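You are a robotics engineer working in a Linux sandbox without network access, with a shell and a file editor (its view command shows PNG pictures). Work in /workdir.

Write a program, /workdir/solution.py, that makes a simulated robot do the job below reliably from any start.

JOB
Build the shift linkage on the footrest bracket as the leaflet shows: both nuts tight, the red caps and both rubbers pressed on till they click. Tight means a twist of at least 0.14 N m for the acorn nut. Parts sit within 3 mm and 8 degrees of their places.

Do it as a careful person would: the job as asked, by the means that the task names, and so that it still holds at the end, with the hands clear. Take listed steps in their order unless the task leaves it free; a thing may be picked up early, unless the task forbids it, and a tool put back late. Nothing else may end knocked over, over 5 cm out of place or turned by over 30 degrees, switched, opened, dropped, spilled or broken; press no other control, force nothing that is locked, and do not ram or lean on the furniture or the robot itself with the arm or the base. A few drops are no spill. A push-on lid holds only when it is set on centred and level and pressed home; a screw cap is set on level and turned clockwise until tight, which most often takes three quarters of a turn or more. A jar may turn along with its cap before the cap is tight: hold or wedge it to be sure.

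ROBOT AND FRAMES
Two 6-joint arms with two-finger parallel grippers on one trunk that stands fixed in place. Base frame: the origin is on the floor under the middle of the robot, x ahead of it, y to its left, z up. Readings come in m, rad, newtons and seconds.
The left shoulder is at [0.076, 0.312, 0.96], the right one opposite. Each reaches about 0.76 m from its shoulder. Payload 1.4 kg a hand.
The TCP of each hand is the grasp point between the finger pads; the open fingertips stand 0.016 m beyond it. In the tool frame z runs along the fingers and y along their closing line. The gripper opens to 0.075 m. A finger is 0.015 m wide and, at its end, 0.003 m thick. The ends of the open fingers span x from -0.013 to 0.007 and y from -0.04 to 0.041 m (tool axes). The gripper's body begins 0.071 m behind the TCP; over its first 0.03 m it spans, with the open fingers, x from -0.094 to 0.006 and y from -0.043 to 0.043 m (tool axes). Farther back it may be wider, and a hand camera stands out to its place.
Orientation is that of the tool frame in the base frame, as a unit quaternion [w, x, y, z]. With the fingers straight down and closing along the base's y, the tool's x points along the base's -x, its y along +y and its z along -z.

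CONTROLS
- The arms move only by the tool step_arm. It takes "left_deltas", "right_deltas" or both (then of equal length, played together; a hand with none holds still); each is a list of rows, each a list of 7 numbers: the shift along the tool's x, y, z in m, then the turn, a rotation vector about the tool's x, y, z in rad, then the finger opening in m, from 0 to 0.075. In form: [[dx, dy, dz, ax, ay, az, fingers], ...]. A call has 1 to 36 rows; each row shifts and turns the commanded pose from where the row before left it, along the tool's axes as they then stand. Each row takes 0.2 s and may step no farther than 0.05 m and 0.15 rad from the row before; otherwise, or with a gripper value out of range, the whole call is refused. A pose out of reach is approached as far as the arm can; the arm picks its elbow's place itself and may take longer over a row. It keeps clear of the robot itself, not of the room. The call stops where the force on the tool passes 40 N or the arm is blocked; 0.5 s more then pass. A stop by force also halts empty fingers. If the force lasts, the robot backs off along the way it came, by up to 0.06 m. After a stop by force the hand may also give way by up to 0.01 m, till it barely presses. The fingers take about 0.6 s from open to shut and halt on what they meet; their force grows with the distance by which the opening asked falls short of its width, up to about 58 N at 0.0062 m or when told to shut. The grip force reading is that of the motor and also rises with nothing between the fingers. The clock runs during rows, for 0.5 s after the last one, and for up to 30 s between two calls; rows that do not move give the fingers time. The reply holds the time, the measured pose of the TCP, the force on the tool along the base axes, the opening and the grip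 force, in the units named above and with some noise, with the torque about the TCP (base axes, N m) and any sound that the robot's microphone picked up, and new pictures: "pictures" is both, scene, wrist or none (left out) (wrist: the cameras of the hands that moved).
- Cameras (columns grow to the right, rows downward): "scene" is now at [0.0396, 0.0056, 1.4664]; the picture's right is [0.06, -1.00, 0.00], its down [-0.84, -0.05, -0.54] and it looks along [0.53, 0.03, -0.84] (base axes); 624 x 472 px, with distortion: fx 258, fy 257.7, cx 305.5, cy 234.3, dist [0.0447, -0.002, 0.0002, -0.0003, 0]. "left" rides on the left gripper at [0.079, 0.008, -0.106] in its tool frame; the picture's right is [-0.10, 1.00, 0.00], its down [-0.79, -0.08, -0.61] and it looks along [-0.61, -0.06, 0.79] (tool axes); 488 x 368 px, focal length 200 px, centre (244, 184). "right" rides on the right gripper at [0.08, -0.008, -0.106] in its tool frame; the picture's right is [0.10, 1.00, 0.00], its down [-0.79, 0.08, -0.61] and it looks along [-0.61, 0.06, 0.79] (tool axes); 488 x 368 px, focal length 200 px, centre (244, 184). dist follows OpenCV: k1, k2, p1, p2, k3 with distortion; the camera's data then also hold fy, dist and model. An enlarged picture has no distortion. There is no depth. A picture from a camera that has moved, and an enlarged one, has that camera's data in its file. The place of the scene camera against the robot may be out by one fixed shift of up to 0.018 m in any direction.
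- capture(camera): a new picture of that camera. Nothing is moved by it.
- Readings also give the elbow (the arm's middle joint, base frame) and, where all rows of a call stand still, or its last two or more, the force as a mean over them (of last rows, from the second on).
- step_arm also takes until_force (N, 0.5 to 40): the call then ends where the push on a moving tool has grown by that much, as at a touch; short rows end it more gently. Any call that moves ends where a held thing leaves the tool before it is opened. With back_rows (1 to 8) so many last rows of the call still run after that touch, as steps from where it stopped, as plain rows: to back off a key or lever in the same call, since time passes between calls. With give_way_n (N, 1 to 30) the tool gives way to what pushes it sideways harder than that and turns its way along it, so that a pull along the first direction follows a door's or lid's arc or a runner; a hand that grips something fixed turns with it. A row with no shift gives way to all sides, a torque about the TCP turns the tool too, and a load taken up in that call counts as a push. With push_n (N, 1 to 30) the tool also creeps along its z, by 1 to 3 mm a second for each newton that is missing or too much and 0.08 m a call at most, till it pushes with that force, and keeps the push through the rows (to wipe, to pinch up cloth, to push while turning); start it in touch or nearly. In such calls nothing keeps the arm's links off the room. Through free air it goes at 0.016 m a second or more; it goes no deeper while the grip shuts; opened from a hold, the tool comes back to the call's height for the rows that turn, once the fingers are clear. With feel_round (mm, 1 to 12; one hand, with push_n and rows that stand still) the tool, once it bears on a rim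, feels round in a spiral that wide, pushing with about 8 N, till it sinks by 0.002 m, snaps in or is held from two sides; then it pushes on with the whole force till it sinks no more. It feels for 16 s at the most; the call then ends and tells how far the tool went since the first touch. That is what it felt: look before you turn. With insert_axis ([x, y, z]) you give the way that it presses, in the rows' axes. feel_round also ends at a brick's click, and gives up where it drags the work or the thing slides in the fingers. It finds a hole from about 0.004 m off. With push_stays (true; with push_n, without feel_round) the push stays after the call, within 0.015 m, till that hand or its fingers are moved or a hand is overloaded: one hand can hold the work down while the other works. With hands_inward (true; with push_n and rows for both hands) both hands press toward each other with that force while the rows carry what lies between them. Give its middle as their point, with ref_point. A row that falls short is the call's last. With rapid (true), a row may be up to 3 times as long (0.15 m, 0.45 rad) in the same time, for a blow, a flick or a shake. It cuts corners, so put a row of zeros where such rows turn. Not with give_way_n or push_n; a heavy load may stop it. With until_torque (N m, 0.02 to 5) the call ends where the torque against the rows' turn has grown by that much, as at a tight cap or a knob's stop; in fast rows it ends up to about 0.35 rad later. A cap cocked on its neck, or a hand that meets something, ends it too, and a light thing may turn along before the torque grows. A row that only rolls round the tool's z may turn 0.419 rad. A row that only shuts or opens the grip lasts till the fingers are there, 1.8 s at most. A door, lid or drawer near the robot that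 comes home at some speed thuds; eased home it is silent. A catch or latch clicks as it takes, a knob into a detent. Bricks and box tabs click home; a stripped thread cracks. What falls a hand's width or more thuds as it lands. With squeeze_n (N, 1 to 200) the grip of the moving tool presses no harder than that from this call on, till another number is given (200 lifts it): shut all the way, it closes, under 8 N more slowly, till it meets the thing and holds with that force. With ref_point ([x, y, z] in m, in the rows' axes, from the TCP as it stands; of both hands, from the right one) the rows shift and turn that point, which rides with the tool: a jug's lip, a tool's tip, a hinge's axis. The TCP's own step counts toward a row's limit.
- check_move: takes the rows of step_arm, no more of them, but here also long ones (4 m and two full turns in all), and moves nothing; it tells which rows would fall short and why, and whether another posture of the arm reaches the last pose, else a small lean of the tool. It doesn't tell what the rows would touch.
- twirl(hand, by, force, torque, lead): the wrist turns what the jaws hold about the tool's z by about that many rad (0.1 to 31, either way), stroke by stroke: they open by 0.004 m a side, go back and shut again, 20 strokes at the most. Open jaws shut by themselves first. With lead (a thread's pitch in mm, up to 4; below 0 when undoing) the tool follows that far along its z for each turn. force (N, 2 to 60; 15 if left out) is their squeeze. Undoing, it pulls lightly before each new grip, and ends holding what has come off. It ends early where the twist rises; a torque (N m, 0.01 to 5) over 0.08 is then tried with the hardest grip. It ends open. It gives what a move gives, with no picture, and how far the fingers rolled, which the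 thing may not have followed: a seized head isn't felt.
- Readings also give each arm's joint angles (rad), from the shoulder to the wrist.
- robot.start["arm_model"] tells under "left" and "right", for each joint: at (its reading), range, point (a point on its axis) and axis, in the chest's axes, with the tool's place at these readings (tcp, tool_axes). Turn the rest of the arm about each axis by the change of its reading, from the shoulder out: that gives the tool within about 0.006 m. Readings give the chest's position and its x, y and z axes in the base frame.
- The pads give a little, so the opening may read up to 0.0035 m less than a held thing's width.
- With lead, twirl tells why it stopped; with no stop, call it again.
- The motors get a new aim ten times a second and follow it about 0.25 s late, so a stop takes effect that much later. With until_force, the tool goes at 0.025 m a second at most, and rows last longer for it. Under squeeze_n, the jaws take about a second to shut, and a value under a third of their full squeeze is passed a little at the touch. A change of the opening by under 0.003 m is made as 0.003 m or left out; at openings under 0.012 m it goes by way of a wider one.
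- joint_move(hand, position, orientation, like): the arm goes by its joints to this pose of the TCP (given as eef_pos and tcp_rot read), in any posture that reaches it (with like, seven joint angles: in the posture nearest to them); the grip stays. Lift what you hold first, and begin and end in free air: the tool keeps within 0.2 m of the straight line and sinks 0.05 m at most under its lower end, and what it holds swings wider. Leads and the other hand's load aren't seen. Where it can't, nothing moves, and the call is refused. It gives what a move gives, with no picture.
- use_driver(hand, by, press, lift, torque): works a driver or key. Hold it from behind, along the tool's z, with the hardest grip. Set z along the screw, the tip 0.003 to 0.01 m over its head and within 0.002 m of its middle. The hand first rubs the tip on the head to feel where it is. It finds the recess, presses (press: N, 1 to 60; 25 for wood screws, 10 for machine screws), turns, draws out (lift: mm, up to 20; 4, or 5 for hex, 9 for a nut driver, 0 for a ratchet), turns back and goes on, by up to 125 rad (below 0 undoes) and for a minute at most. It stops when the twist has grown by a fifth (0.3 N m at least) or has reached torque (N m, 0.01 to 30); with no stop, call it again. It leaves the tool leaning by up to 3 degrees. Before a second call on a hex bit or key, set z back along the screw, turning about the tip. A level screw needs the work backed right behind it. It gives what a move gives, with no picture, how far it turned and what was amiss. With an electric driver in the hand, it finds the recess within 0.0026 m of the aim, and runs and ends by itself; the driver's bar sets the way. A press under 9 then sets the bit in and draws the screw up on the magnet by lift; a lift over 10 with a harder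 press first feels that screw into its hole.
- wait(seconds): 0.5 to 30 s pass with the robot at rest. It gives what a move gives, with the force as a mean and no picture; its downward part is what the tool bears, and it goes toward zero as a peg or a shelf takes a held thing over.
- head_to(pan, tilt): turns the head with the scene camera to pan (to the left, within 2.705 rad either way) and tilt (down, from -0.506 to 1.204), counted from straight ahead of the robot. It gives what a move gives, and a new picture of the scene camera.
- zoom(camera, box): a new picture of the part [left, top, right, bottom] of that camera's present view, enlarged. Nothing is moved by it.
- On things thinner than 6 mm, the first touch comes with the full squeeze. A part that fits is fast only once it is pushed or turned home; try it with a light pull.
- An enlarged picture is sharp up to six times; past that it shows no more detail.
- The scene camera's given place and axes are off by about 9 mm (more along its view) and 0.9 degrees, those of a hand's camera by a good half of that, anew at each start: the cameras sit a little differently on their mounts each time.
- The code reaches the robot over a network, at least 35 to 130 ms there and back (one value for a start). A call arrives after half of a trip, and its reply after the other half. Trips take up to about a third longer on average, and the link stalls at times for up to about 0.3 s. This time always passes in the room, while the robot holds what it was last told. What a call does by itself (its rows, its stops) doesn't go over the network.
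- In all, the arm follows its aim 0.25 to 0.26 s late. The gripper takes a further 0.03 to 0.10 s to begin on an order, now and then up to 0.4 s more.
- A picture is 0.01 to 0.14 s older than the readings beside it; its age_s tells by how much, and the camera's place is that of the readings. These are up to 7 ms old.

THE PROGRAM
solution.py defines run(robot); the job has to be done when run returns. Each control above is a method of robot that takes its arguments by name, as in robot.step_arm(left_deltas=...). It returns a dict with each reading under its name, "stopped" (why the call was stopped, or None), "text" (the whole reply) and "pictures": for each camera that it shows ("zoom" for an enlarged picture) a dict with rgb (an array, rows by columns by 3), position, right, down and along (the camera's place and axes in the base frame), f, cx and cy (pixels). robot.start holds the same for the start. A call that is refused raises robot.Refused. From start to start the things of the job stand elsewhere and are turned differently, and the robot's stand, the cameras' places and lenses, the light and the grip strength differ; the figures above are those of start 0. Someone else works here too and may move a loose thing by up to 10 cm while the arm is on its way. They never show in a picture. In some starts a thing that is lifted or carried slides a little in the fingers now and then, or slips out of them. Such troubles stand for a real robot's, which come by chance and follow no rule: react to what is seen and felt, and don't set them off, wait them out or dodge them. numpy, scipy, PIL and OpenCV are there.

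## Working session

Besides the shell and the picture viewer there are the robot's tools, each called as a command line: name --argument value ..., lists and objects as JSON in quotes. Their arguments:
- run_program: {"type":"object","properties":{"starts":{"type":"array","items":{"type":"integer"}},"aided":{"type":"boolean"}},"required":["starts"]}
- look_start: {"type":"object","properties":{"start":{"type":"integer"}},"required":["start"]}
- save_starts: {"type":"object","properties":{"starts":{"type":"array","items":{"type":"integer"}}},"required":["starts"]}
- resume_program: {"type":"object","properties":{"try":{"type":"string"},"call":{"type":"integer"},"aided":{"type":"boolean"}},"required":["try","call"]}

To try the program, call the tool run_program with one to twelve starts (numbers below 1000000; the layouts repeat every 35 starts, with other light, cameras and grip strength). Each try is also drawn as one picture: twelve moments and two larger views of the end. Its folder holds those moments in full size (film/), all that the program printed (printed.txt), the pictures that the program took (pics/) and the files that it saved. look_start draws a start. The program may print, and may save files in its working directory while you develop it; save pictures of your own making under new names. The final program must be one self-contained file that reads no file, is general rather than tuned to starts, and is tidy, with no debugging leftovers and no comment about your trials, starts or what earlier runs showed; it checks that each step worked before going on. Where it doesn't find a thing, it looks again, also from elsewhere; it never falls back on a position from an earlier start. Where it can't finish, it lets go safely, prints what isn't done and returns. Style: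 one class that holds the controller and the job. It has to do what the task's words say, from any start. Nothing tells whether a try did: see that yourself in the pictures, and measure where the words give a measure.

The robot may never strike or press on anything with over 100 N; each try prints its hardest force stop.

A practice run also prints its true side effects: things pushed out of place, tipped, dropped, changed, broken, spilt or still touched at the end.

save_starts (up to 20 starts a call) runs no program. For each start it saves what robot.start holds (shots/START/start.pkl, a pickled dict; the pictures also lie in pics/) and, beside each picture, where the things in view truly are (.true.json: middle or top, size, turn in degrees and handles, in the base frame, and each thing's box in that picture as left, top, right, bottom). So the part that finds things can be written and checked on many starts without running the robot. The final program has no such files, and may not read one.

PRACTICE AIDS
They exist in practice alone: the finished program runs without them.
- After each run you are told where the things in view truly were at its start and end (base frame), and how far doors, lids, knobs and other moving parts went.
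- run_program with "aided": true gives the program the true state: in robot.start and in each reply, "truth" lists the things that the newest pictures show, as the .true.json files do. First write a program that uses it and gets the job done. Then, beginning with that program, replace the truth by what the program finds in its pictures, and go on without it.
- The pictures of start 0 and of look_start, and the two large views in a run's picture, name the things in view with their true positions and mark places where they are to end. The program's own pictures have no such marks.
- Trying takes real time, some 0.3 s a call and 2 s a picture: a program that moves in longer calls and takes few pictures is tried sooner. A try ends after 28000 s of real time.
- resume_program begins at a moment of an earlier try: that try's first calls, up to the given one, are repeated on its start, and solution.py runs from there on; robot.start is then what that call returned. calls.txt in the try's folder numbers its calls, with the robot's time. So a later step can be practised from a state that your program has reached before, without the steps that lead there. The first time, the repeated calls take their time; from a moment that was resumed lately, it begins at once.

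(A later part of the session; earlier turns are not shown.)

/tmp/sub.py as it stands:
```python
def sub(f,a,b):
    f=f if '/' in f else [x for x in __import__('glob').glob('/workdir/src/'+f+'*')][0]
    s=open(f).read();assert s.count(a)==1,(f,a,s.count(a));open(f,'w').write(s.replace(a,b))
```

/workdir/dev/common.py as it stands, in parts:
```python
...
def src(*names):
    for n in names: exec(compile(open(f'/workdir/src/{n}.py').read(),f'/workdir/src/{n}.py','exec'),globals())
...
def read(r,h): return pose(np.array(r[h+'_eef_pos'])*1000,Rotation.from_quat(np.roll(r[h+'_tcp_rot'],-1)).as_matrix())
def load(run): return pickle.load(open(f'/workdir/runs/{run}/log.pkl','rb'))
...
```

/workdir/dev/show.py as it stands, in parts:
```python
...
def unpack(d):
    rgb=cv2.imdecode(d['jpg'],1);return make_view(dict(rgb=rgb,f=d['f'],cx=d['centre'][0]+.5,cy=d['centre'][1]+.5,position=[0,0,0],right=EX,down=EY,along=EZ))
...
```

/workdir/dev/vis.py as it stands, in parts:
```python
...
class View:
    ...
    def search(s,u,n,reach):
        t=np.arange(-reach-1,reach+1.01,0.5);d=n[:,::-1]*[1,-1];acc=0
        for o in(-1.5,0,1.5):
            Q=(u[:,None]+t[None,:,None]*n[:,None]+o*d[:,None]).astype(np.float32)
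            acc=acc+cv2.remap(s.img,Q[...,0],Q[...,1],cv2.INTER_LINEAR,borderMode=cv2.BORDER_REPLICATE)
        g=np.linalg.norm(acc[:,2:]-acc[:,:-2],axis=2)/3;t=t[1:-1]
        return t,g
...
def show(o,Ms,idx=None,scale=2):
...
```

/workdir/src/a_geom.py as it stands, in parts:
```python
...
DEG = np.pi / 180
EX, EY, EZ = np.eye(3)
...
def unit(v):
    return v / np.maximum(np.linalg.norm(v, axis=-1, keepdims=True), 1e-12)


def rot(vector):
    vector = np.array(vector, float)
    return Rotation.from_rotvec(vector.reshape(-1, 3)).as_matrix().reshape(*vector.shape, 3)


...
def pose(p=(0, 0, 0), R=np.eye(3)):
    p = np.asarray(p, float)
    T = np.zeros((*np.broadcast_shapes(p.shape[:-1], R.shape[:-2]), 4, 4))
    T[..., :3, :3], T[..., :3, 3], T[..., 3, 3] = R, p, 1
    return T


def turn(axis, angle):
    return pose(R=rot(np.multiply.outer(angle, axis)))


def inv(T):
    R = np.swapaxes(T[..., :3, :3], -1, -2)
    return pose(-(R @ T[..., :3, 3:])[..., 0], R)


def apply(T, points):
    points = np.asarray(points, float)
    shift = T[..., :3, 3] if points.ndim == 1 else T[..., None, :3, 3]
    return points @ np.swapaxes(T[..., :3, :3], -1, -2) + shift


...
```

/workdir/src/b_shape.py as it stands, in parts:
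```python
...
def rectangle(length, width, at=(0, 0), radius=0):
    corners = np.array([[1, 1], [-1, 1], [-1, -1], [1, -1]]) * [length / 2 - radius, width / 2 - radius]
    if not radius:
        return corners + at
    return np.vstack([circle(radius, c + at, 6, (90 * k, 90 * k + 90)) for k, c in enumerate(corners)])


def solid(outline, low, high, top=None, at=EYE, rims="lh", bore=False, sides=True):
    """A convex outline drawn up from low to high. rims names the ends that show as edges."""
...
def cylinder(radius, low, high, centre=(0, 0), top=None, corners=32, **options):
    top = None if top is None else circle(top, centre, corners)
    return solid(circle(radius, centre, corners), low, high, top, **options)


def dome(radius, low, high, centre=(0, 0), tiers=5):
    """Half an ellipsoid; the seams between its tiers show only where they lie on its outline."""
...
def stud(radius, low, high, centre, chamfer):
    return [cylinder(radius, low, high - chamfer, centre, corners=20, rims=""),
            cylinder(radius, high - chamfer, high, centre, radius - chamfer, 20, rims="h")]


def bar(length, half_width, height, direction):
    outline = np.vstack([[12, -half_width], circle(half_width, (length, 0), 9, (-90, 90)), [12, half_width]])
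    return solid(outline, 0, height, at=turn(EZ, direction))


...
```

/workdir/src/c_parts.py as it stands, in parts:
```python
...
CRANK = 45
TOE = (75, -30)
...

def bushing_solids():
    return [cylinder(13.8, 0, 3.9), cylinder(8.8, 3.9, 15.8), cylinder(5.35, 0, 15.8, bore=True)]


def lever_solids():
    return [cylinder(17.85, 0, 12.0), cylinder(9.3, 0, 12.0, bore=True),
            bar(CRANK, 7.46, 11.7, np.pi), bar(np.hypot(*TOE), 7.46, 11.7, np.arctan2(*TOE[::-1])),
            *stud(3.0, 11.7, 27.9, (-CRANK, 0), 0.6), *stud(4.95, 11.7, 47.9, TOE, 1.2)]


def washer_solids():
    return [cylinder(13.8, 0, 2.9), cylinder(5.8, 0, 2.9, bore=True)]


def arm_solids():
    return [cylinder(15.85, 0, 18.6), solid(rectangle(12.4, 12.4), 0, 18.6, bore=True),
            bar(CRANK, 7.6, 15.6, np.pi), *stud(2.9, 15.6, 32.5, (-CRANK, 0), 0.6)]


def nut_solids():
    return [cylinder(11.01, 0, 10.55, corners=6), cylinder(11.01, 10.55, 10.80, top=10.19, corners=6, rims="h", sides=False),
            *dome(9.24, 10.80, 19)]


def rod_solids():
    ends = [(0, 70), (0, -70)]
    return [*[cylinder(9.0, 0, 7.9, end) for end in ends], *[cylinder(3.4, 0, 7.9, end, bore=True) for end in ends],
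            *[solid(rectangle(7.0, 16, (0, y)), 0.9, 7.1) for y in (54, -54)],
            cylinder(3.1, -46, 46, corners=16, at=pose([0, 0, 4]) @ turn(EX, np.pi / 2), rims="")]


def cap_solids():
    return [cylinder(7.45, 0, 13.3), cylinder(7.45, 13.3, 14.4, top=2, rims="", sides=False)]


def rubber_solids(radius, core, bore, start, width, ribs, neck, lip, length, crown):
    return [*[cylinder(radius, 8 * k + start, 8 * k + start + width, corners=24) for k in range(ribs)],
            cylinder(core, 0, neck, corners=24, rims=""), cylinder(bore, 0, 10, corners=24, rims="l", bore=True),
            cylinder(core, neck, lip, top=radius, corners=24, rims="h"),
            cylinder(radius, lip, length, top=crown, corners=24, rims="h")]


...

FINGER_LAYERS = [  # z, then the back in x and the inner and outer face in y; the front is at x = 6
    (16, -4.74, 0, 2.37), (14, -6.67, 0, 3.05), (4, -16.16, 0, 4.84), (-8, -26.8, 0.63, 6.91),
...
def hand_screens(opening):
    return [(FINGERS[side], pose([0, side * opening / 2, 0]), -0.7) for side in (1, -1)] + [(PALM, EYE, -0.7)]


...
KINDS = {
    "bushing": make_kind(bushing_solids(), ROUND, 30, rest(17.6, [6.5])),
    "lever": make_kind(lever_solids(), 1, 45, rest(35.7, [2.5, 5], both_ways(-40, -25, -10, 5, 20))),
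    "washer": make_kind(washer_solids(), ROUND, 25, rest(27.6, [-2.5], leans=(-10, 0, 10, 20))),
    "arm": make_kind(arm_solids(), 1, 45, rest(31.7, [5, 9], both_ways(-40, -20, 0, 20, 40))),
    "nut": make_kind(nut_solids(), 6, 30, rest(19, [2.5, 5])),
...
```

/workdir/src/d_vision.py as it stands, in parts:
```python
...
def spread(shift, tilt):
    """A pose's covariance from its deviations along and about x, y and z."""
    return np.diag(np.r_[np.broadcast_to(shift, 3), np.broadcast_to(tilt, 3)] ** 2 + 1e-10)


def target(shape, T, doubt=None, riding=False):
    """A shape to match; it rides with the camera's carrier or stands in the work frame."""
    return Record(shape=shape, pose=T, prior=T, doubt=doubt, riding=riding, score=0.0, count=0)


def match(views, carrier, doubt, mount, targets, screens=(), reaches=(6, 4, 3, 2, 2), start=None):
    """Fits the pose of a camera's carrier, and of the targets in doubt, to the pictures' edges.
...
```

```bash
cd /workdir; for f in build hooks truth sub r1 r2 p3 bundle cmp lg show crop common; do echo "=== $f"; cat dev/$f.py; done; ls runs; df -h . | tail -1
```

```text
=== build
import sys,glob,pickle,base64,zlib
s=''.join(open(f).read() for f in sorted(glob.glob('/workdir/src/*.py')))
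if len(sys.argv)>1:
    s+='\n\n'+open('/workdir/dev/hooks.py').read()+open('/workdir/dev/truth.py').read()
    st=None
    if len(sys.argv)>3:
        n,b=pickle.load(open(glob.glob(f'/workdir/runs/{sys.argv[2]}*/checks.pkl')[0],'rb'))[sys.argv[3]];b=b if isinstance(b,bytes) else pickle.dumps(b);st=base64.b64encode(zlib.compress(b)).decode();print('call',n)
    s+=f'STATE={st!r}\n'+open(f'/workdir/dev/{sys.argv[1]}.py').read()
    if 'def run(' not in open(f'/workdir/dev/{sys.argv[1]}.py').read():s+=open('/workdir/dev/x0.py').read()
open('/workdir/solution.py','w').write(s)
=== hooks
import pickle,json,time,traceback,base64,zlib,copy as _copy
np.set_printoptions(suppress=True,precision=2,linewidth=220)
U=np.array([1,1,1,DEG,DEG,DEG])
def fmt(v):return '['+' '.join(f'{x:.1f}' for x in np.ravel(v))+']'
class Dev(Fitter):
    n=0;tag='';S=None
    def __init__(s,robot,state=None):
        s.looks=[];s.lines=[];s.things={};s.checks={};s.heads=[]
        if state is None:Fitter.__init__(s,robot)
        else:
            s.__dict__.update(pickle.loads(zlib.decompress(base64.b64decode(state))));s.robot=robot
            for p in [*s.loose,*s.built.values(),*[a.held for a in s.arms if a.held]]:
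                p.shape=KINDS[p.kind].shape;p.astray=None;p.doubt=getattr(p,'doubt',{'lever':LOOSE_LEVER_DOUBT,'arm':SWIVEL_DOUBT}.get(p.kind))
                if p.way is not None:p.way=min(KINDS[p.kind].rests,key=lambda w:abs(w.pose-p.way.pose).sum())
            s.take_in(robot.start);s.update_maps()
    def note(s,*a):s.lines.append(f'{s.n:4d} '+' '.join(map(str,a)))
    def say(s,*a):s.note(*a);print(s.n,*a)
    def checkpoint(s,name):
        d={k:v for k,v in s.__dict__.items() if k not in('robot','looks','lines','checks','maps','seen','heads','call','truth')}
        d['readings']={k:v for k,v in s.readings.items() if k not in('pictures','text','arm_model','truth')}
        big=[s.clutter,s.things,*[x for K in KINDS.values() for x in(K.shape,*K.rests)],*[a.chain for a in s.arms]]
        s.checks[str(name)]=(s.n,_copy.deepcopy(d,{id(b):b for b in big}))
        if isinstance(name,str):s.note('CHECKPOINT',name)
    def call(s,name,**kw):
        s.n+=1;r=Fitter.call(s,name,**kw)
        if name not in('zoom','capture'):
            h=kw.get('hand') or('left' if 'left_deltas' in kw else 'right');rows=np.array(kw.get(h+'_deltas',[[0]*7]));a=s.arms[h=='right']
            extra=[l for l in r['text'].split('\n') if not l.startswith(('time_s','left_','right_','chest','head pan','left joints','right joints','truth'))]
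            s.note(name[:4],h[0],len(rows),'cmd',fmt(true_pose(a)[:3,:3]@rows[:,:3].sum(0)*1000),'at',fmt(true_pose(a)[:3,3]),'F',fmt(s.reading(a,'ft_force')),'T',s.reading(a,'torque'),'w',f"{s.reading(a,'width')*1000:.1f}/{s.reading(a,'grip_force'):.0f}",{k:v for k,v in kw.items() if 'deltas' not in k} or '',str(r['stopped'] or '')[:200],' '.join(extra)[:300])
        if r.get('truth'):
            s.truth=r['truth']
        return r
    def head_views(s):
        s.things={};call=s.call
        def spy(name,**kw):
            r=call(name,**kw)
            for t in r.get('truth') or []:s.things[t['name'],round(t['centre'][0],3),round(t['centre'][1],3)]=t
            return r
        s.call=spy
        try:V=Fitter.head_views(s)
        finally:del s.call
        if s.S is None and s.things:s.S=station_of({'truth':list(s.things.values())})
        s.heads.append(dict(n=s.n,views=[pack(v) for v in V],head=s.head,S=s.S,things=list(s.things.values()),built={k:(p.kind,p.pose) for k,p in s.built.items()}))
        return V
    def look(s,arm,part=None,close=True):
        T0=true_pose(arm);sc=Fitter.look(s,arm,part,close);V,tg,T,scr=s.seen
        names=['station']+[p.kind for p in [*s.built.values(),*filter(None,[arm.held,part])]]
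        s.looks.append(dict(n=s.n,hand=arm.hand,views=[pack(v) for v in V],T=T,mount=arm.mount,width=1000*s.reading(arm,'width'),targets=[(k,t.pose,t.riding,t.score) for k,t in zip(names,tg)],loose=bool(part)))
        o=f'    look sc {sc:.2f}/{tg[0].count} d {fmt(gap(T0,T)/U)}'
        if s.built:o+=' built '+' '.join(f'{p.score:.2f}' for p in s.built.values())
        if 'lever' in s.built:o+=f" lv {heading(s.built['lever'].pose)/DEG:.1f}"
        if part:o+=f' {part.kind} {part.score:.2f} at {fmt(part.pose[:3,3])} {heading(part.pose)/DEG:.1f}'
        if arm.held:P=true_pose(arm)@arm.held.pose;o+=f' held {arm.held.score:.2f} slid {fmt(gap(arm.held.grip,arm.held.pose)/U)} at {fmt(P[:3,3])} tilt {fmt(P[:2,2]/DEG)} yaw {heading(P)/DEG:.1f}'
        s.note(o+s.truly(arm));s.checkpoint(s.n);return sc
    def truly(s,arm):
        if not arm.held or s.S is None:return ''
        P=(true_pose(arm)@arm.held.pose)[:3,3];c=[t for t in getattr(s,'truth',[]) if NAMES.get(t['name'])==arm.held.kind]
        if not c:return ''
        t=min(c,key=lambda t:np.linalg.norm(np.array(t['centre'])*1000-s.S-P))
        return f" TRUE {fmt(np.array(t['centre'])*1000-s.S)} t{t['tilt']} y{t['yaw']+90}"
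    def pick(s,part,plan):
        s.note('PICK',part.kind,plan.arm.hand,'cost',round(plan.cost,2),'relay' if plan.way else 'direct','from',fmt(part.pose[:3,3]),'z',fmt(plan.pick[:3,2]*10),'x',fmt(plan.pick[:3,0]*10),'place z',fmt(plan.place[:3,2]*10),'x',fmt(plan.place[:3,0]*10),'open',plan.opening)
        return Fitter.pick(s,part,plan)
    def finish(s):
        open('log.txt','w').write('\n'.join(s.lines)+'\n');pickle.dump(s.looks,open('looks.pkl','wb'));pickle.dump(s.checks,open('checks.pkl','wb'));pickle.dump(s.heads,open('heads.pkl','wb'))
def pack(v):return dict(jpg=cv2.imencode('.jpg',v.rgb,[cv2.IMWRITE_JPEG_QUALITY,96,cv2.IMWRITE_JPEG_SAMPLING_FACTOR,cv2.IMWRITE_JPEG_SAMPLING_FACTOR_444])[1],f=v.f,centre=v.centre)
def station_of(r):
    for t in r['truth']:
        if t['name']=='washer rest':return np.array(t['centre'])*1000-[-75,255,7]
=== truth
import json
NAMES={'shift lever':'lever','large foot peg rubber':'peg rubber','shift arm':'arm','small toe rubber':'toe rubber','pivot bushing':'bushing','rod retaining cap':'cap','acorn nut':'nut','thrust washer':'washer','shift rod':'rod'}
def truth_parts(things,S):
    out=[]
    for t in things:
        if t['name'] not in NAMES:continue
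        kind=NAMES[t['name']];K=KINDS[kind];mid=(K.shape.points.max(0)+K.shape.points.min(0))/2
        if 'rubber' in kind and t['tilt']>45: way=K.rests[0];R=turn(EZ,(t['yaw']-90)*DEG)@way.pose
        else: way=K.rests[-1] if 'rubber' in kind else K.rests[0];R=turn(EZ,(t['yaw']+90)*DEG)@way.pose
        R[:3,3]=np.array(t['centre'])*1000-S-R[:3,:3]@mid
        if kind=='rod':R[2,3]=16
        elif kind=='washer':R[2,3]=14
        else:R[2,3]=way.pose[2,3]+ground_level(*(np.array(t['centre'])*1000-S)[:2])
        out.append(make_part(kind,R,way))
    return out
def from_truth(s,plan,views):
    out=[]
    for p in truth_parts(list(s.things.values()),s.S):
        if abs(p.pose[0,3])>75 or abs(p.pose[1,3])>140:out.append(p)
    return out
Dev.find_parts=from_truth
def grab(d,step):
    for k in range(3):
        d.survey();seat=d.seat(step)
        part=min([p for p in d.loose if p.kind==step.kind],key=lambda p:np.linalg.norm(p.pose[:2,3]-seat[:2,3]))
        d.update_maps(without=part);plan=plan_step(d.arms,d.maps,part,step,seat)
        try:d.pick(part,plan)
        except RuntimeError as e:d.say(e);continue
        if plan.way is None:return plan,plan.arm,seat
        d.set_down(plan)
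def tr(d,*names):return [(t['name'][-6:],fmt(np.array(t['centre'])*1000-d.S),t['tilt'],t['yaw']+90) for t in d.truth if any(n in t['name'] for n in names) and abs(t['centre'][0]*1000-d.S[0])<85 and abs(t['centre'][1]*1000-d.S[1])<130]
=== sub
def sub(f,a,b):
    f=f if '/' in f else [x for x in __import__('glob').glob('/workdir/src/'+f+'*')][0]
    s=open(f).read();assert s.count(a)==1,(f,a,s.count(a));open(f,'w').write(s.replace(a,b))
=== r1
def run(robot):
    d=Dev(robot,STATE)
    try:
        if STATE is None:d.prepare();d.checkpoint('ready')
        for step in STEPS:
          if step.name in d.built:continue
          for k in range(3):
            d.note('STEP',step.name)
            try:d.attempt(step)
            except RuntimeError as e:
                d.say(e)
                if any(a.held for a in d.arms):return
            else:d.say('done',step.name);d.checkpoint(step.name);break
          else:return
        for a in d.arms:d.park(a)
    except Exception:d.say(traceback.format_exc()[-600:])
    finally:d.checkpoint('end');d.finish()
=== r2
def run(robot):
    d=Dev(robot,STATE)
    try:
        if 'pivot nut' not in d.built:d.built['lever'].pose=pose([-5,40,31.8])@turn(EY,4*DEG)@turn(EZ,2.4*DEG)
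        for step in STEPS:
          if step.name in d.built:continue
          for k in range(3):
            d.note('STEP',step.name)
            try:d.attempt(step)
            except RuntimeError as e:
                d.say(e)
                if any(a.held for a in d.arms) or step.name in d.built:return
            else:d.say('done',step.name);d.checkpoint(step.name);break
          else:return
        for a in d.arms:d.park(a)
    except Exception:d.say(traceback.format_exc()[-600:])
    finally:d.checkpoint('end');d.finish()
=== p3
def run(robot):
    d=Dev(robot,STATE)
    try:
        d.prepare();d.checkpoint('ready');d.survey();z=d.zoom
        for p in d.loose:
            mid=apply(p.pose,p.shape.points.mean(0));size=np.ptp(p.shape.points,axis=0).max()
            d.zoom=lambda c,v,px,f:z(c,v,px,float(np.clip(250/size,2.2,5)))
            a=d.arms[int(mid[1]<-20)];d.park(d.arms[int(mid[1]>=-20)]);used=[]
            for lean in (45,40,25,10):
                Y=np.arange(24)*15*DEG;T=pose(mid)@downward(Y,lean*DEG)@pose([-28,0,-85])
                c=stance_cost(a,d.maps,T,75,15)
                for u in used:c=c+1.5*np.cos(Y-u)
                if not np.isfinite(c.min()):continue
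                used.append(Y[c.argmin()])
                try:d.travel(a,T[c.argmin()])
                except RuntimeError as e:continue
                d.look(a,p);d.note('SIDE',p.kind,lean)
    except Exception:d.say(traceback.format_exc()[-600:])
    finally:d.finish()
=== bundle
# usage: bundle.py kind stride runs...   refines the float literals of <kind>_solids in c_parts.py
import re
A=__import__('sys').argv;__name__='x';exec(open('/workdir/dev/show.py').read())
kind,stride=A[1],int(A[2]);fn=kind.replace(' ','_')+'_solids';text=open('/workdir/src/c_parts.py').read()
a=text.index('def '+fn);b=text.index('\n\n\n',a);body=text[a:b]
lits=list(dict.fromkeys(re.findall(r'(?<![\w.])\d+\.\d+',body)));x0=np.array(list(map(float,lits)));x=x0.copy()
def code(x,f=repr):return re.sub(r'(?<![\w.])\d+\.\d+',lambda m:f(float(x[lits.index(m.group())])),body)
def build(x,like=None):
    g=dict(globals());exec(code(x),g);return make_shape(g[fn](),like)
L=[]
for pat in A[3:]:
    for d in sorted(glob.glob(f'/workdir/runs/{pat}/looks.pkl')):L+=[l for l in pickle.load(open(d,'rb')) if any(t[0]==kind and t[3]>.3 for t in l['targets'])][::stride]
print(len(L),'looks')
for it,reach in enumerate(eval(os.environ.get('R','(4,3,2,2)'))):
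    S=build(x);dP=np.stack([(build(x+1e-3*e,S).points-S.points)/1e-3 for e in np.eye(len(x))],-1);n=len(x)
    HH=np.eye(n)/(.15*np.minimum(x0,10)+.02)**2;bb=HH@(x0-x);sc=[]
    for l in L:
        V=[unpack(v) for v in l['views']];M=l['mount'];scr=hand_screens(l['width']) if l['width'] is not None else []
        tg=[];mine=[]
        for j,(k,T,r,s0) in enumerate(l['targets']):
            loose=l['loose'] and j==len(l['targets'])-1
            dbt=None if k=='station' else spread((1,.3,1),(.008,.03,.02)) if r else spread((4,4,.1),(.001,.001,.1)) if loose else spread((.3,.3,.3),(.003,.003,.03))
            if s0<.3 and k!='station':dbt=None
            t=target(S if k==kind else shape_of(k),T,dbt,r);tg.append(t)
            if k==kind and s0>.3:mine.append(t)
        T,_=match(V,l['T'],spread(3,.02),M,tg,scr,(reach,),l['T']);l['T']=T;l['targets']=[(k,t.pose,r,s0) for (k,_,r,s0),t in zip(l['targets'],tg)]
        for t in mine:
            sc.append(t.score);H=np.zeros((n+6,n+6));g=np.zeros(n+6);H[n:,n:]=np.linalg.inv(spread(3,.02) if kind=='station' else t.doubt)
            W=inv(M if t.riding else T@M);cov=moved(scr,inv(M))+[(o.shape,inv(M if o.riding else T@M)@o.pose,.15) for o in tg if o is not t]
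            if t.doubt is not None and not t.riding and l['loose'] and t is tg[-1]:
                lv=[w.pose[2,3]+(16 if kind=='rod' else 14 if kind=='washer' else ground_level(*t.pose[:2,3])) for w in KINDS[kind].rests];dz=min(np.array(lv)-t.pose[2,3],key=abs);g[n+2]+=H[n+2,n+2]*dz
            for v in V:
                idx,px,nm=outline(v,S,W@t.pose,cov)
                if not len(idx):continue
                miss,w=find_edges(v,px,nm,reach);pts=apply(t.pose,S.points[idx]);P=apply(W,pts);s=v.f/P[:,2]
                sl=np.c_[nm,-(nm*P[:,:2]).sum(1)/P[:,2]]*s[:,None]@W[:3,:3]
                J=np.c_[np.einsum('ij,ijk->ik',sl@t.pose[:3,:3],dP[idx]),sl,np.cross(pts-t.pose[:3,3],sl)]
                tr=w/(1+(miss/(.35*reach))**2)**2/(.4+.04*s**2);H+=J.T@(J*tr[:,None]);g+=J.T@(tr*miss)
            K=H[:n,n:]@np.linalg.inv(H[n:,n:]);HH+=H[:n,:n]-K@H[n:,:n];bb+=g[:n]-K@g[n:]
    x=x+1.3*np.linalg.solve(HH,bb);print('score',round(np.mean(sc),3),flush=True)
print(' '.join(f'{a}>{b:.2f}' for a,b in zip(lits,x)))
if os.environ.get('W'):
    seen=set()
    def f(v):
        return f'{v:.2f}' if v>.95 else f'{v:.3f}'
    text=open('/workdir/src/c_parts.py').read();open('/workdir/src/c_parts.py','w').write(text.replace(body,code(x,f)))
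=== cmp
# cmp.py kind run : refits the held part in all looks and compares with the truth in the log
import re
exec(open('/workdir/dev/show.py').read().split("if __name__")[0]);src('e_find')
kind=sys.argv[1]
for run in sys.argv[2:]:
    D=glob.glob(f'/workdir/runs/{run}*')[0];TR={int(l.split()[0]):np.array(re.search(r'TRUE \[(.*?)\]',l)[1].split(),float) for l in open(D+'/log.txt') if 'TRUE' in l}
    L=[l for l in pickle.load(open(D+'/looks.pkl','rb')) if any(t[0]==kind and t[2] for t in l['targets']) and l['n'] in TR]
    P=[t for t in L[0]['targets'] if t[2]][0][1];mid=(KINDS[kind].shape.points.max(0)+KINDS[kind].shape.points.min(0))/2;E=[]
    for l in L:
        V=[unpack(v) for v in l['views']];t=target(KINDS[kind].shape,P,spread((1,.3,.5),(.008,.03,.02)),True)
        match(V,l['T'],spread(0,0),l['mount'],[t],hand_screens(l['width']),(5,4,3,2,2))
        W=l['T']@t.pose;e=(apply(W,mid)-TR[l['n']])@l['T'][:3,:3];E.append(e)
        if len(E)%int(os.environ.get('S',1))==0:print(l['n'],t.pose[:3,3],f'{t.score:.2f}','tilt',W[:2,2]/DEG,'err(tool)',e)
    print(run,'mean',np.mean(E,0),'sd',np.std(E,0))
=== lg
import sys,re
run=sys.argv[1];a=int(sys.argv[2]);b=int(sys.argv[3]) if len(sys.argv)>3 else 10**9
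import glob
for l in open(sorted(glob.glob(f'/workdir/runs/{run}*/log.txt'))[0]):
    m=re.match(r' *(\d+) ',l)
    if m and a<=int(m[1])<=b:
        l=re.sub(r' +',' ',l.strip());l=l.replace('-0.0 ','0 ').replace('-0.0]','0]').replace('[0.0 ','[0 ').replace(' 0.0 ',' 0 ').replace(' 0.0]',' 0]')
        if 'T' not in sys.argv[4:]:l=re.sub(r' T \[[^\]]*\]','',l)
        print(l[:260])
=== show
exec(open('/workdir/dev/common.py').read());src('c_parts')
def unpack(d):
    rgb=cv2.imdecode(d['jpg'],1);return make_view(dict(rgb=rgb,f=d['f'],cx=d['centre'][0]+.5,cy=d['centre'][1]+.5,position=[0,0,0],right=EX,down=EY,along=EZ))
def shape_of(k):return STATION if k=='station' else KINDS[k].shape
def overlay(l,vi,scale=1.25,dots=True):
    v=unpack(l['views'][vi]);M=l['mount'];C=moved(hand_screens(l['width']),inv(M))
    P=[(shape_of(k),inv(M if r else l['T']@M)@T,r) for k,T,r,_ in l['targets']]
    it=[(outline(v,s,T,C+[(a,b,.15) for a,b,_ in P if b is not T],spacing=6)[1],(255,0,255) if r else(0,255,0) if s is STATION else(0,255,255)) for s,T,r in P]
    im=draw(v,it if dots else [],scale);cv2.putText(im,str(l['n']),(4,16),0,.6,(255,255,0),2);return im
if __name__=='__main__':
    L=pickle.load(open(f'/workdir/runs/{sys.argv[1]}/looks.pkl','rb'));ims=[]
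    for a in sys.argv[2:]:
        n=int(a.strip('wr'));l=min(L,key=lambda l:abs(l['n']-n));ims.append(overlay(l,0 if 'w' in a else -1,1.25 if len(sys.argv)>6 else 1.6,'r' not in a))
    save('a.png',tile(ims,3 if len(ims)>4 else min(2,len(ims))))
=== crop
# crop.py RUN kind looks... : magnified crops round the part, raw above and overlay below
exec(open('/workdir/dev/show.py').read().split("if __name__")[0])
L=pickle.load(open(glob.glob(f'/workdir/runs/{sys.argv[1]}*/looks.pkl')[0],'rb'));kind=sys.argv[2];raw=[];ov=[]
for a in sys.argv[3:]:
    l=min(L,key=lambda l:abs(l['n']-int(a)));v=unpack(l['views'][-1]);M=l['mount']
    k,P,r,_=[t for t in l['targets'] if t[0]==kind][-1];T=inv(M if r else l['T']@M)@P;S=KINDS[kind].shape
    px=project(v,apply(T,S.points));c=(px.max(0)+px.min(0))/2;h=(px.max(0)-px.min(0)).max()*.68;s=190/h
    A=np.array([[s,0,190-s*c[0]],[0,s,190-s*c[1]]]);im=cv2.warpAffine(v.rgb,A,(380,380),flags=cv2.INTER_CUBIC);im=(255*(im/255)**.7).astype(np.uint8);raw.append(im.copy())
    for p in outline(v,S,T,moved(hand_screens(l['width']),inv(M)),2)[1]:cv2.circle(im,tuple(np.round((p*s+A[:,2])*16).astype(int)),14,(0,255,0),-1,cv2.LINE_AA,4)
    cv2.putText(im,str(l['n']),(4,16),0,.6,(255,255,0),2);ov.append(im)
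save('a.png',tile(raw+ov,len(raw)))
=== common
import sys,pickle,glob,os,time,warnings
import numpy as np
np.set_printoptions(suppress=True,precision=2,linewidth=200)
def src(*names):
    for n in names: exec(compile(open(f'/workdir/src/{n}.py').read(),f'/workdir/src/{n}.py','exec'),globals())
def save(fn,im): cv2.imwrite('/workdir/tmp/'+fn,im[...,::-1])
def tile(ims,cols):
    h=max(i.shape[0] for i in ims);w=max(i.shape[1] for i in ims);rows=-(-len(ims)//cols)
    M=np.zeros((h*rows,w*cols,3),np.uint8)
    for k,i in enumerate(ims):M[k//cols*h:k//cols*h+i.shape[0],k%cols*w:k%cols*w+i.shape[1]]=i
    return M
def draw(v,items,scale=1.5):
    im=cv2.resize(v.rgb,None,fx=scale,fy=scale,interpolation=cv2.INTER_CUBIC)
    for u,col in items:
        for p in u: cv2.circle(im,tuple(np.round(((p+.5)*scale-.5)*16).astype(int)),11,col,-1,cv2.LINE_AA,4)
    return im
def read(r,h): return pose(np.array(r[h+'_eef_pos'])*1000,Rotation.from_quat(np.roll(r[h+'_tcp_rot'],-1)).as_matrix())
def load(run): return pickle.load(open(f'/workdir/runs/{run}/log.pkl','rb'))
src('a_geom','b_shape','d_vision')
def plot(*ys,title='',size=(700,150)):
    im=np.full((size[1],size[0],3),255,np.uint8);lo=min(np.nanmin(y) for y in ys);hi=max(np.nanmax(y) for y in ys)+1e-9
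    Y=lambda y:size[1]-8-(y-lo)/(hi-lo)*(size[1]-16)
    if lo<0<hi:cv2.line(im,(0,int(Y(0))),(size[0],int(Y(0))),(200,200,200))
    for y,c in zip(ys,[(0,0,220),(230,0,0),(0,150,0),(0,0,0),(200,120,0),(160,0,160)]):
        P=np.c_[np.linspace(45,size[0]-4,len(y)),Y(np.nan_to_num(np.array(y,float)))].round().astype(np.int32);cv2.polylines(im,[P],False,c,1,cv2.LINE_AA)
        for p in P:cv2.circle(im,tuple(p),1,c,-1)
    for t,o in((f'{hi:.2f}',(0,12)),(f'{lo:.2f}',(0,size[1]-4)),(title,(0,size[1]//2))):cv2.putText(im,t,o,0,.4,(0,0,0),1,cv2.LINE_AA)
    im[-1]=0;return im

def station_of(r):
    for t in r['truth']:
        if t['name']=='washer rest':return np.array(t['centre'])*1000-[-75,255,7]
        if t['name']=='shift rod':return np.array(t['centre'])*1000-[120,-10,20]
002_start0
003_start0
004_start0
005_start0
006_start1
006_start2
006_start3
007_start11
007_start13
007_start14
007_start15
007_start17
007_start5
007_start6
007_start8
008_start0
009_start0
009_start17
010_start0
011_start1
012_start1
013_start1
014_start1
015_start1
016_start1
017_start1
018_start1
019_start1
020_start1
021_start1
022_start1
023_start1
024_start1
025_start1
026_start1
027_start1
028_start1
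029_start1
030_start1
031_start1
032_start1
033_start1
034_start1
035_start1
036_start1
037_start7
old0
old1
/dev/vda        252G  2.7G   79G   4% /
```

```bash
cd /workdir; export OMP_NUM_THREADS=1; python3 dev/crop.py 037 "peg rubber" 182 185 188 191; cp tmp/a.png tmp/b.png; python3 dev/crop.py 037 "toe rubber" 169 172 175 179; python3 - <<'E'
import cv2,numpy as np
a=cv2.imread('/workdir/tmp/a.png');b=cv2.imread('/workdir/tmp/b.png')
cv2.imwrite('/workdir/tmp/a.png',np.vstack([b[:380],a[:380]]))
E
```

```text
(no output)
```

View /workdir/tmp/a.png

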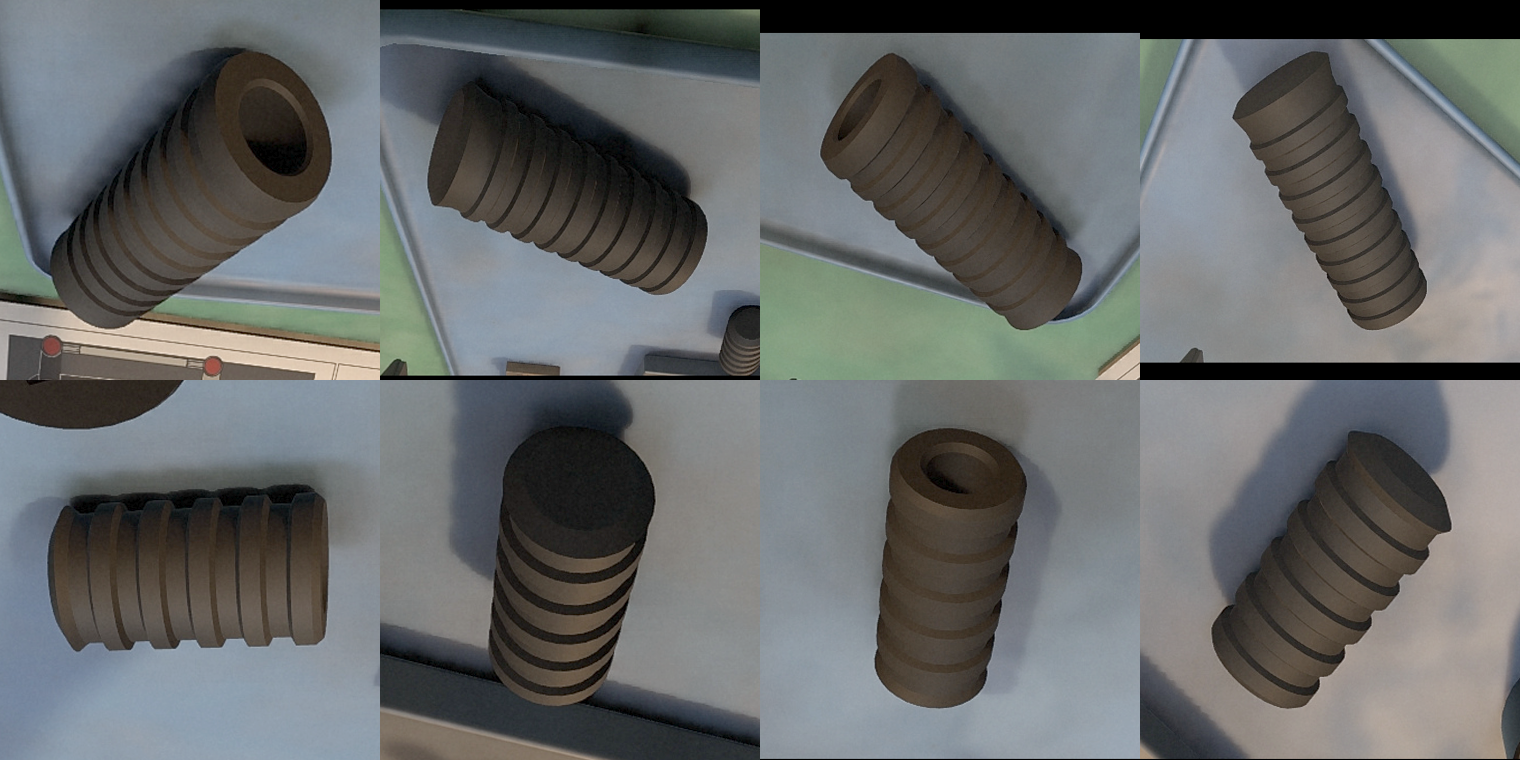

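```bash
cd /workdir; export OMP_NUM_THREADS=1; cp src/c_parts.py tmp/c_parts_old.py; python3 - <<'E'
exec(open('dev/sub.py').read())
s=open('src/c_parts.py').read()
a=s.index('def rubber_solids');b=s.index('FINGER_LAYERS = ')
new='''def rubber_solids(radius, core, bore, ribs, neck, lip, length, crown):
    return [*[cylinder(radius, 8 * k + bool(k), 8 * k + 4, corners=24) for k in range(ribs)],
            cylinder(core, 0, neck, corners=24, rims=""), cylinder(bore, 0, 10, corners=24, rims="l", bore=True),
            cylinder(core, neck, lip, top=radius, corners=24, rims="h"),
            cylinder(radius, lip, length, top=crown, corners=24, rims="h")]


def peg_rubber_solids():
    return rubber_solids(16.9, 15.5, 10.3, 10, 80.0, 85.0, 87.0, 14.5)


def toe_rubber_solids():
    return rubber_solids(10.9, 9.6, 6.3, 5, 38.5, 41.5, 43.0, 9.0)


'''
open('src/c_parts.py','w').write(s[:a]+new+s[b:])
sub('c_','*dome(9.24, 10.80, 19)','*dome(9.00, 10.80, 19.0)')
E
for k in "peg rubber" "toe rubber"; do W=1 R='(5,4,3,3,2,2)' python3 dev/bundle.py "$k" 1 '037*' | tail -2; done &
for k in bushing washer cap nut; do R='(4,3,3,2,2)' python3 dev/bundle.py "$k" 1 '037*' | tail -2; done; wait
for k in lever arm; do R='(4,3,3,2,2)' python3 dev/bundle.py "$k" 1 '037*' | tail -2; done &
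for k in rod; do R='(4,3,3,2,2)' python3 dev/bundle.py "$k" 1 '037*' | tail -2; done; wait
```

```text
score 0.912
13.8>14.15 3.9>3.47 8.8>9.11 15.8>15.66 5.35>5.33
score 0.414
16.9>16.84 15.5>15.62 10.3>9.92 80.0>80.16 85.0>85.14 87.0>87.02 14.5>13.88
score 0.767
13.8>13.85 2.9>2.83 5.8>6.00
score 0.578
10.9>11.04 9.6>9.78 6.3>6.42 38.5>39.54 41.5>41.32 43.0>43.14 9.0>8.35
score 0.955
7.45>7.51 13.3>11.73 14.4>14.40
score 0.691
11.01>10.90 10.55>10.61 10.80>10.77 10.19>10.39 9.00>9.30 19.0>18.78
score 0.759
9.0>8.90 7.9>8.01 3.4>3.39 7.0>4.43 0.9>0.91 7.1>7.67 3.1>3.36
score 0.804
17.85>17.92 12.0>11.51 9.3>9.35 7.46>7.49 11.7>11.10 3.0>3.03 27.9>27.31 0.6>0.33 4.95>4.94 47.9>48.13 1.2>1.44
score 0.72
15.85>16.05 18.6>18.32 12.4>12.63 7.6>8.11 15.6>15.20 2.9>2.81 32.5>32.66 0.6>0.59
```

```bash
cd /workdir; export OMP_NUM_THREADS=1; python3 - <<'E'
exec(open('dev/sub.py').read())
s=open('src/c_parts.py').read()
a=s.index('def bushing_solids');b=s.index('def rubber_solids')
new='''def bushing_solids():
    return [cylinder(14, 0, 3.8), cylinder(8.95, 3.8, 15.8), cylinder(5.35, 0, 15.8, bore=True)]


def lever_solids():
    return [cylinder(17.9, 0, 11.9), cylinder(9.3, 0, 11.9, bore=True),
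            bar(CRANK, 7.5, 11.5, np.pi), bar(np.hypot(*TOE), 7.5, 11.5, np.arctan2(*TOE[::-1])),
            *stud(3, 11.5, 27.7, (-CRANK, 0), 0.6), *stud(4.95, 11.5, 48, TOE, 1.3)]


def washer_solids():
    return [cylinder(13.9, 0, 2.9), cylinder(5.9, 0, 2.9, bore=True)]


def arm_solids():
    return [cylinder(15.95, 0, 18.5), solid(rectangle(12.5, 12.5), 0, 18.5, bore=True),
            bar(CRANK, 7.8, 15.5, np.pi), *stud(2.9, 15.5, 32.6, (-CRANK, 0), 0.6)]


def nut_solids():
    return [cylinder(10.95, 0, 10.6, corners=6), cylinder(10.95, 10.6, 10.8, top=10.3, corners=6, rims="h", sides=False),
            *dome(9.15, 10.8, 18.9)]


def rod_solids():
    ends = [(0, 70), (0, -70)]
    return [*[cylinder(8.9, 0, 8, end) for end in ends], *[cylinder(3.4, 0, 8, end, bore=True) for end in ends],
            *[solid(rectangle(7.0, 16, (0, y)), 0.9, 7.1) for y in (54, -54)],
            cylinder(3.2, -46, 46, corners=16, at=pose([0, 0, 4]) @ turn(EX, np.pi / 2), rims="")]


def cap_solids():
    return [cylinder(7.5, 0, 12.5), cylinder(7.5, 12.5, 14.2, top=2, rims="", sides=False)]


'''
open('src/c_parts.py','w').write(s[:a]+new+s[b:])
E
grep -n "return rubber" src/c_parts.py; python3 dev/crop.py 037 rod 108 111 114 ; cp tmp/a.png tmp/b.png;  python3 dev/crop.py 037 cap 144 150 156; python3 - <<'E'
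import cv2,numpy as np
a=cv2.imread('/workdir/tmp/a.png');b=cv2.imread('/workdir/tmp/b.png')
cv2.imwrite('/workdir/tmp/a.png',np.hstack([b[:,:760],a[:,:760]]))
E
grep -c TRUE runs/*/log.txt | grep -v ':0'
```

```text
75:    return rubber_solids(16.84, 15.62, 9.92, 10, 80.16, 85.14, 87.02, 13.88)
79:    return rubber_solids(11.04, 9.78, 6.42, 5, 39.54, 41.32, 43.14, 8.35)
runs/019_start1/log.txt:16
runs/020_start1/log.txt:12
runs/021_start1/log.txt:23
runs/022_start1/log.txt:22
runs/023_start1/log.txt:47
runs/024_start1/log.txt:20
runs/025_start1/log.txt:41
runs/026_start1/log.txt:3
runs/028_start1/log.txt:13
runs/029_start1/log.txt:10
runs/033_start1/log.txt:1
runs/034_start1/log.txt:10
runs/035_start1/log.txt:16
runs/036_start1/log.txt:51
```

View /workdir/tmp/a.png

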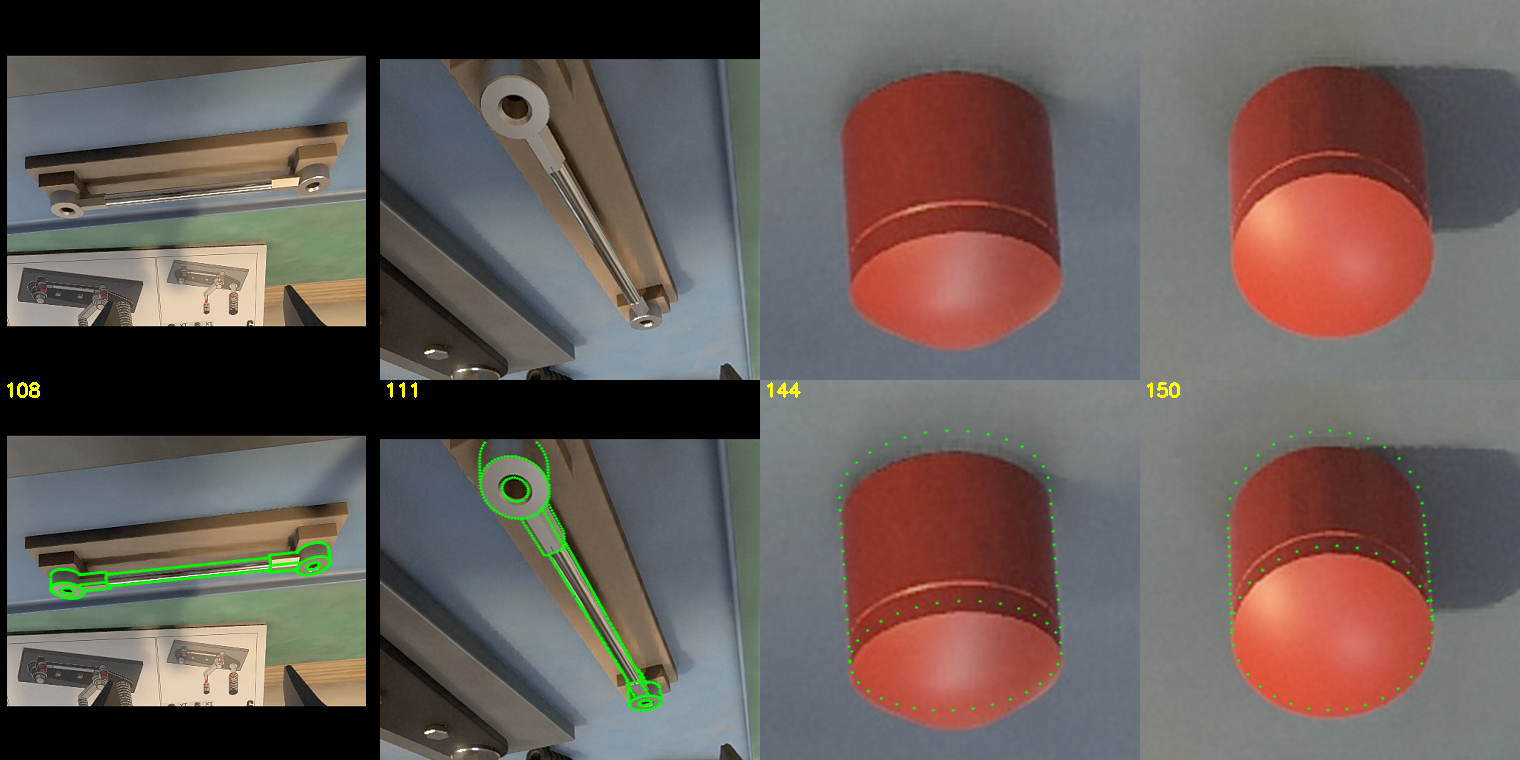

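```bash
cd /workdir; export OMP_NUM_THREADS=1; python3 - <<'E'
exec(open('dev/sub.py').read())
sub('c_','cylinder(7.5, 0, 12.5), cylinder(7.5, 12.5, 14.2, top=2, rims="", sides=False)','cylinder(7.48, 0, 11.8), cylinder(7.48, 11.8, 14, top=1, rims="")')
E
R='(6,5,4,3,2,2)' python3 dev/bundle.py cap 1 '037*' | tail -2
cat > dev/cmp2.py <<'E'
# cmp2.py kind runs : held part error vs truth: free fit, grip prior, and fused
import re
exec(open('/workdir/dev/show.py').read().split("if __name__")[0]);src('e_find')
kind=sys.argv[1];S=KINDS[kind].shape;mid=(S.points.max(0)+S.points.min(0))/2
for run in sys.argv[2:]:
    D=glob.glob(f'/workdir/runs/{run}*')[0];lines={int(l.split()[0]):l for l in open(D+'/log.txt') if 'TRUE' in l}
    L=[l for l in pickle.load(open(D+'/looks.pkl','rb')) if any(t[0]==kind and t[2] for t in l['targets']) and l['n'] in lines];E=[]
    for l in L[::int(os.environ.get('S',1))]:
        ln=lines[l['n']];tru=np.array(re.search(r'TRUE \[(.*?)\]',ln)[1].split(),float);sl=np.array(re.search(r'slid \[(.*?)\]',ln)[1].split(),float)*np.r_[1,1,1,DEG,DEG,DEG]
        P=[t for t in l['targets'] if t[2]][0][1];G=pose(P[:3,3]-sl[:3],rot(-sl[3:])@P[:3,:3])
        V=[unpack(v) for v in l['views']];t=target(S,P,spread((1,.3,1),(.008,.03,.02)),True)
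        match(V,l['T'],spread(0,0),l['mount'],[t],hand_screens(l['width']),(5,4,3,2,2))
        r=unit(apply(t.pose,mid)-l['mount'][:3,3]);T=apply(inv(l['T']),tru);ac=np.cross(EY,r)
        e=apply(t.pose,mid)-T;g=apply(G,mid)-T
        E.append([e@r,g@r,e@ac,g@ac,e[1]])
    if E:print(kind,run,len(E),'along: fit, grip; across: fit, grip; y',np.mean(E,0),'sd',np.std(E,0))
E
(for k in bushing lever; do S=2 python3 dev/cmp2.py $k 019 020 021 022 023 024 025; done) & (for k in washer arm; do S=2 python3 dev/cmp2.py $k 023 024 025; done; S=2 python3 dev/cmp2.py nut 026 028 029 034 035 036); wait
```

```text
score 0.964
7.48>7.51 11.8>11.72
washer 025 7 along: fit, grip; across: fit, grip; y [ 0.28  0.17 -0.88 -0.57 -0.31] sd [0.89 0.31 0.27 0.26 0.2 ]
arm 025 7 along: fit, grip; across: fit, grip; y [ 0.01 -1.44 -0.46 -1.36  0.38] sd [0.48 0.29 0.28 0.33 0.63]
lever 019 8 along: fit, grip; across: fit, grip; y [ 0.08 -0.13  0.04 -0.73 -0.3 ] sd [0.7  0.97 0.33 0.75 0.66]
nut 028 7 along: fit, grip; across: fit, grip; y [ 0.36  0.48 -1.03 -0.73 -0.18] sd [0.44 0.4  0.61 0.86 0.29]
nut 029 5 along: fit, grip; across: fit, grip; y [ 0.76  0.89 -0.48 -0.75  0.08] sd [0.42 0.07 0.12 0.09 0.27]
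nut 034 5 along: fit, grip; across: fit, grip; y [ 1.72  1.07 -1.11  1.77 -0.36] sd [0.47 0.23 0.44 0.2  0.58]
nut 035 8 along: fit, grip; across: fit, grip; y [ 2.83  1.38 -1.43  1.36 -0.45] sd [0.54 0.28 0.16 0.26 0.25]
nut 036 26 along: fit, grip; across: fit, grip; y [ 1.7   0.72 -1.03  1.94 -0.51] sd [0.58 0.58 0.97 1.22 0.35]Traceback (most recent call last):
  File "/workdir/dev/cmp2.py", line 9, in <module>
    ln=lines[l['n']];tru=np.array(re.search(r'TRUE \[(.*?)\]',ln)[1].split(),float);sl=np.array(re.search(r'slid \[(.*?)\]',ln)[1].split(),float)*np.r_[1,1,1,DEG,DEG,DEG]
                                                                                                ~~~~~~~~~~~~~~~~~~~~~~~~~~~~~~~^^^
TypeError: 'NoneType' object is not subscriptable
```

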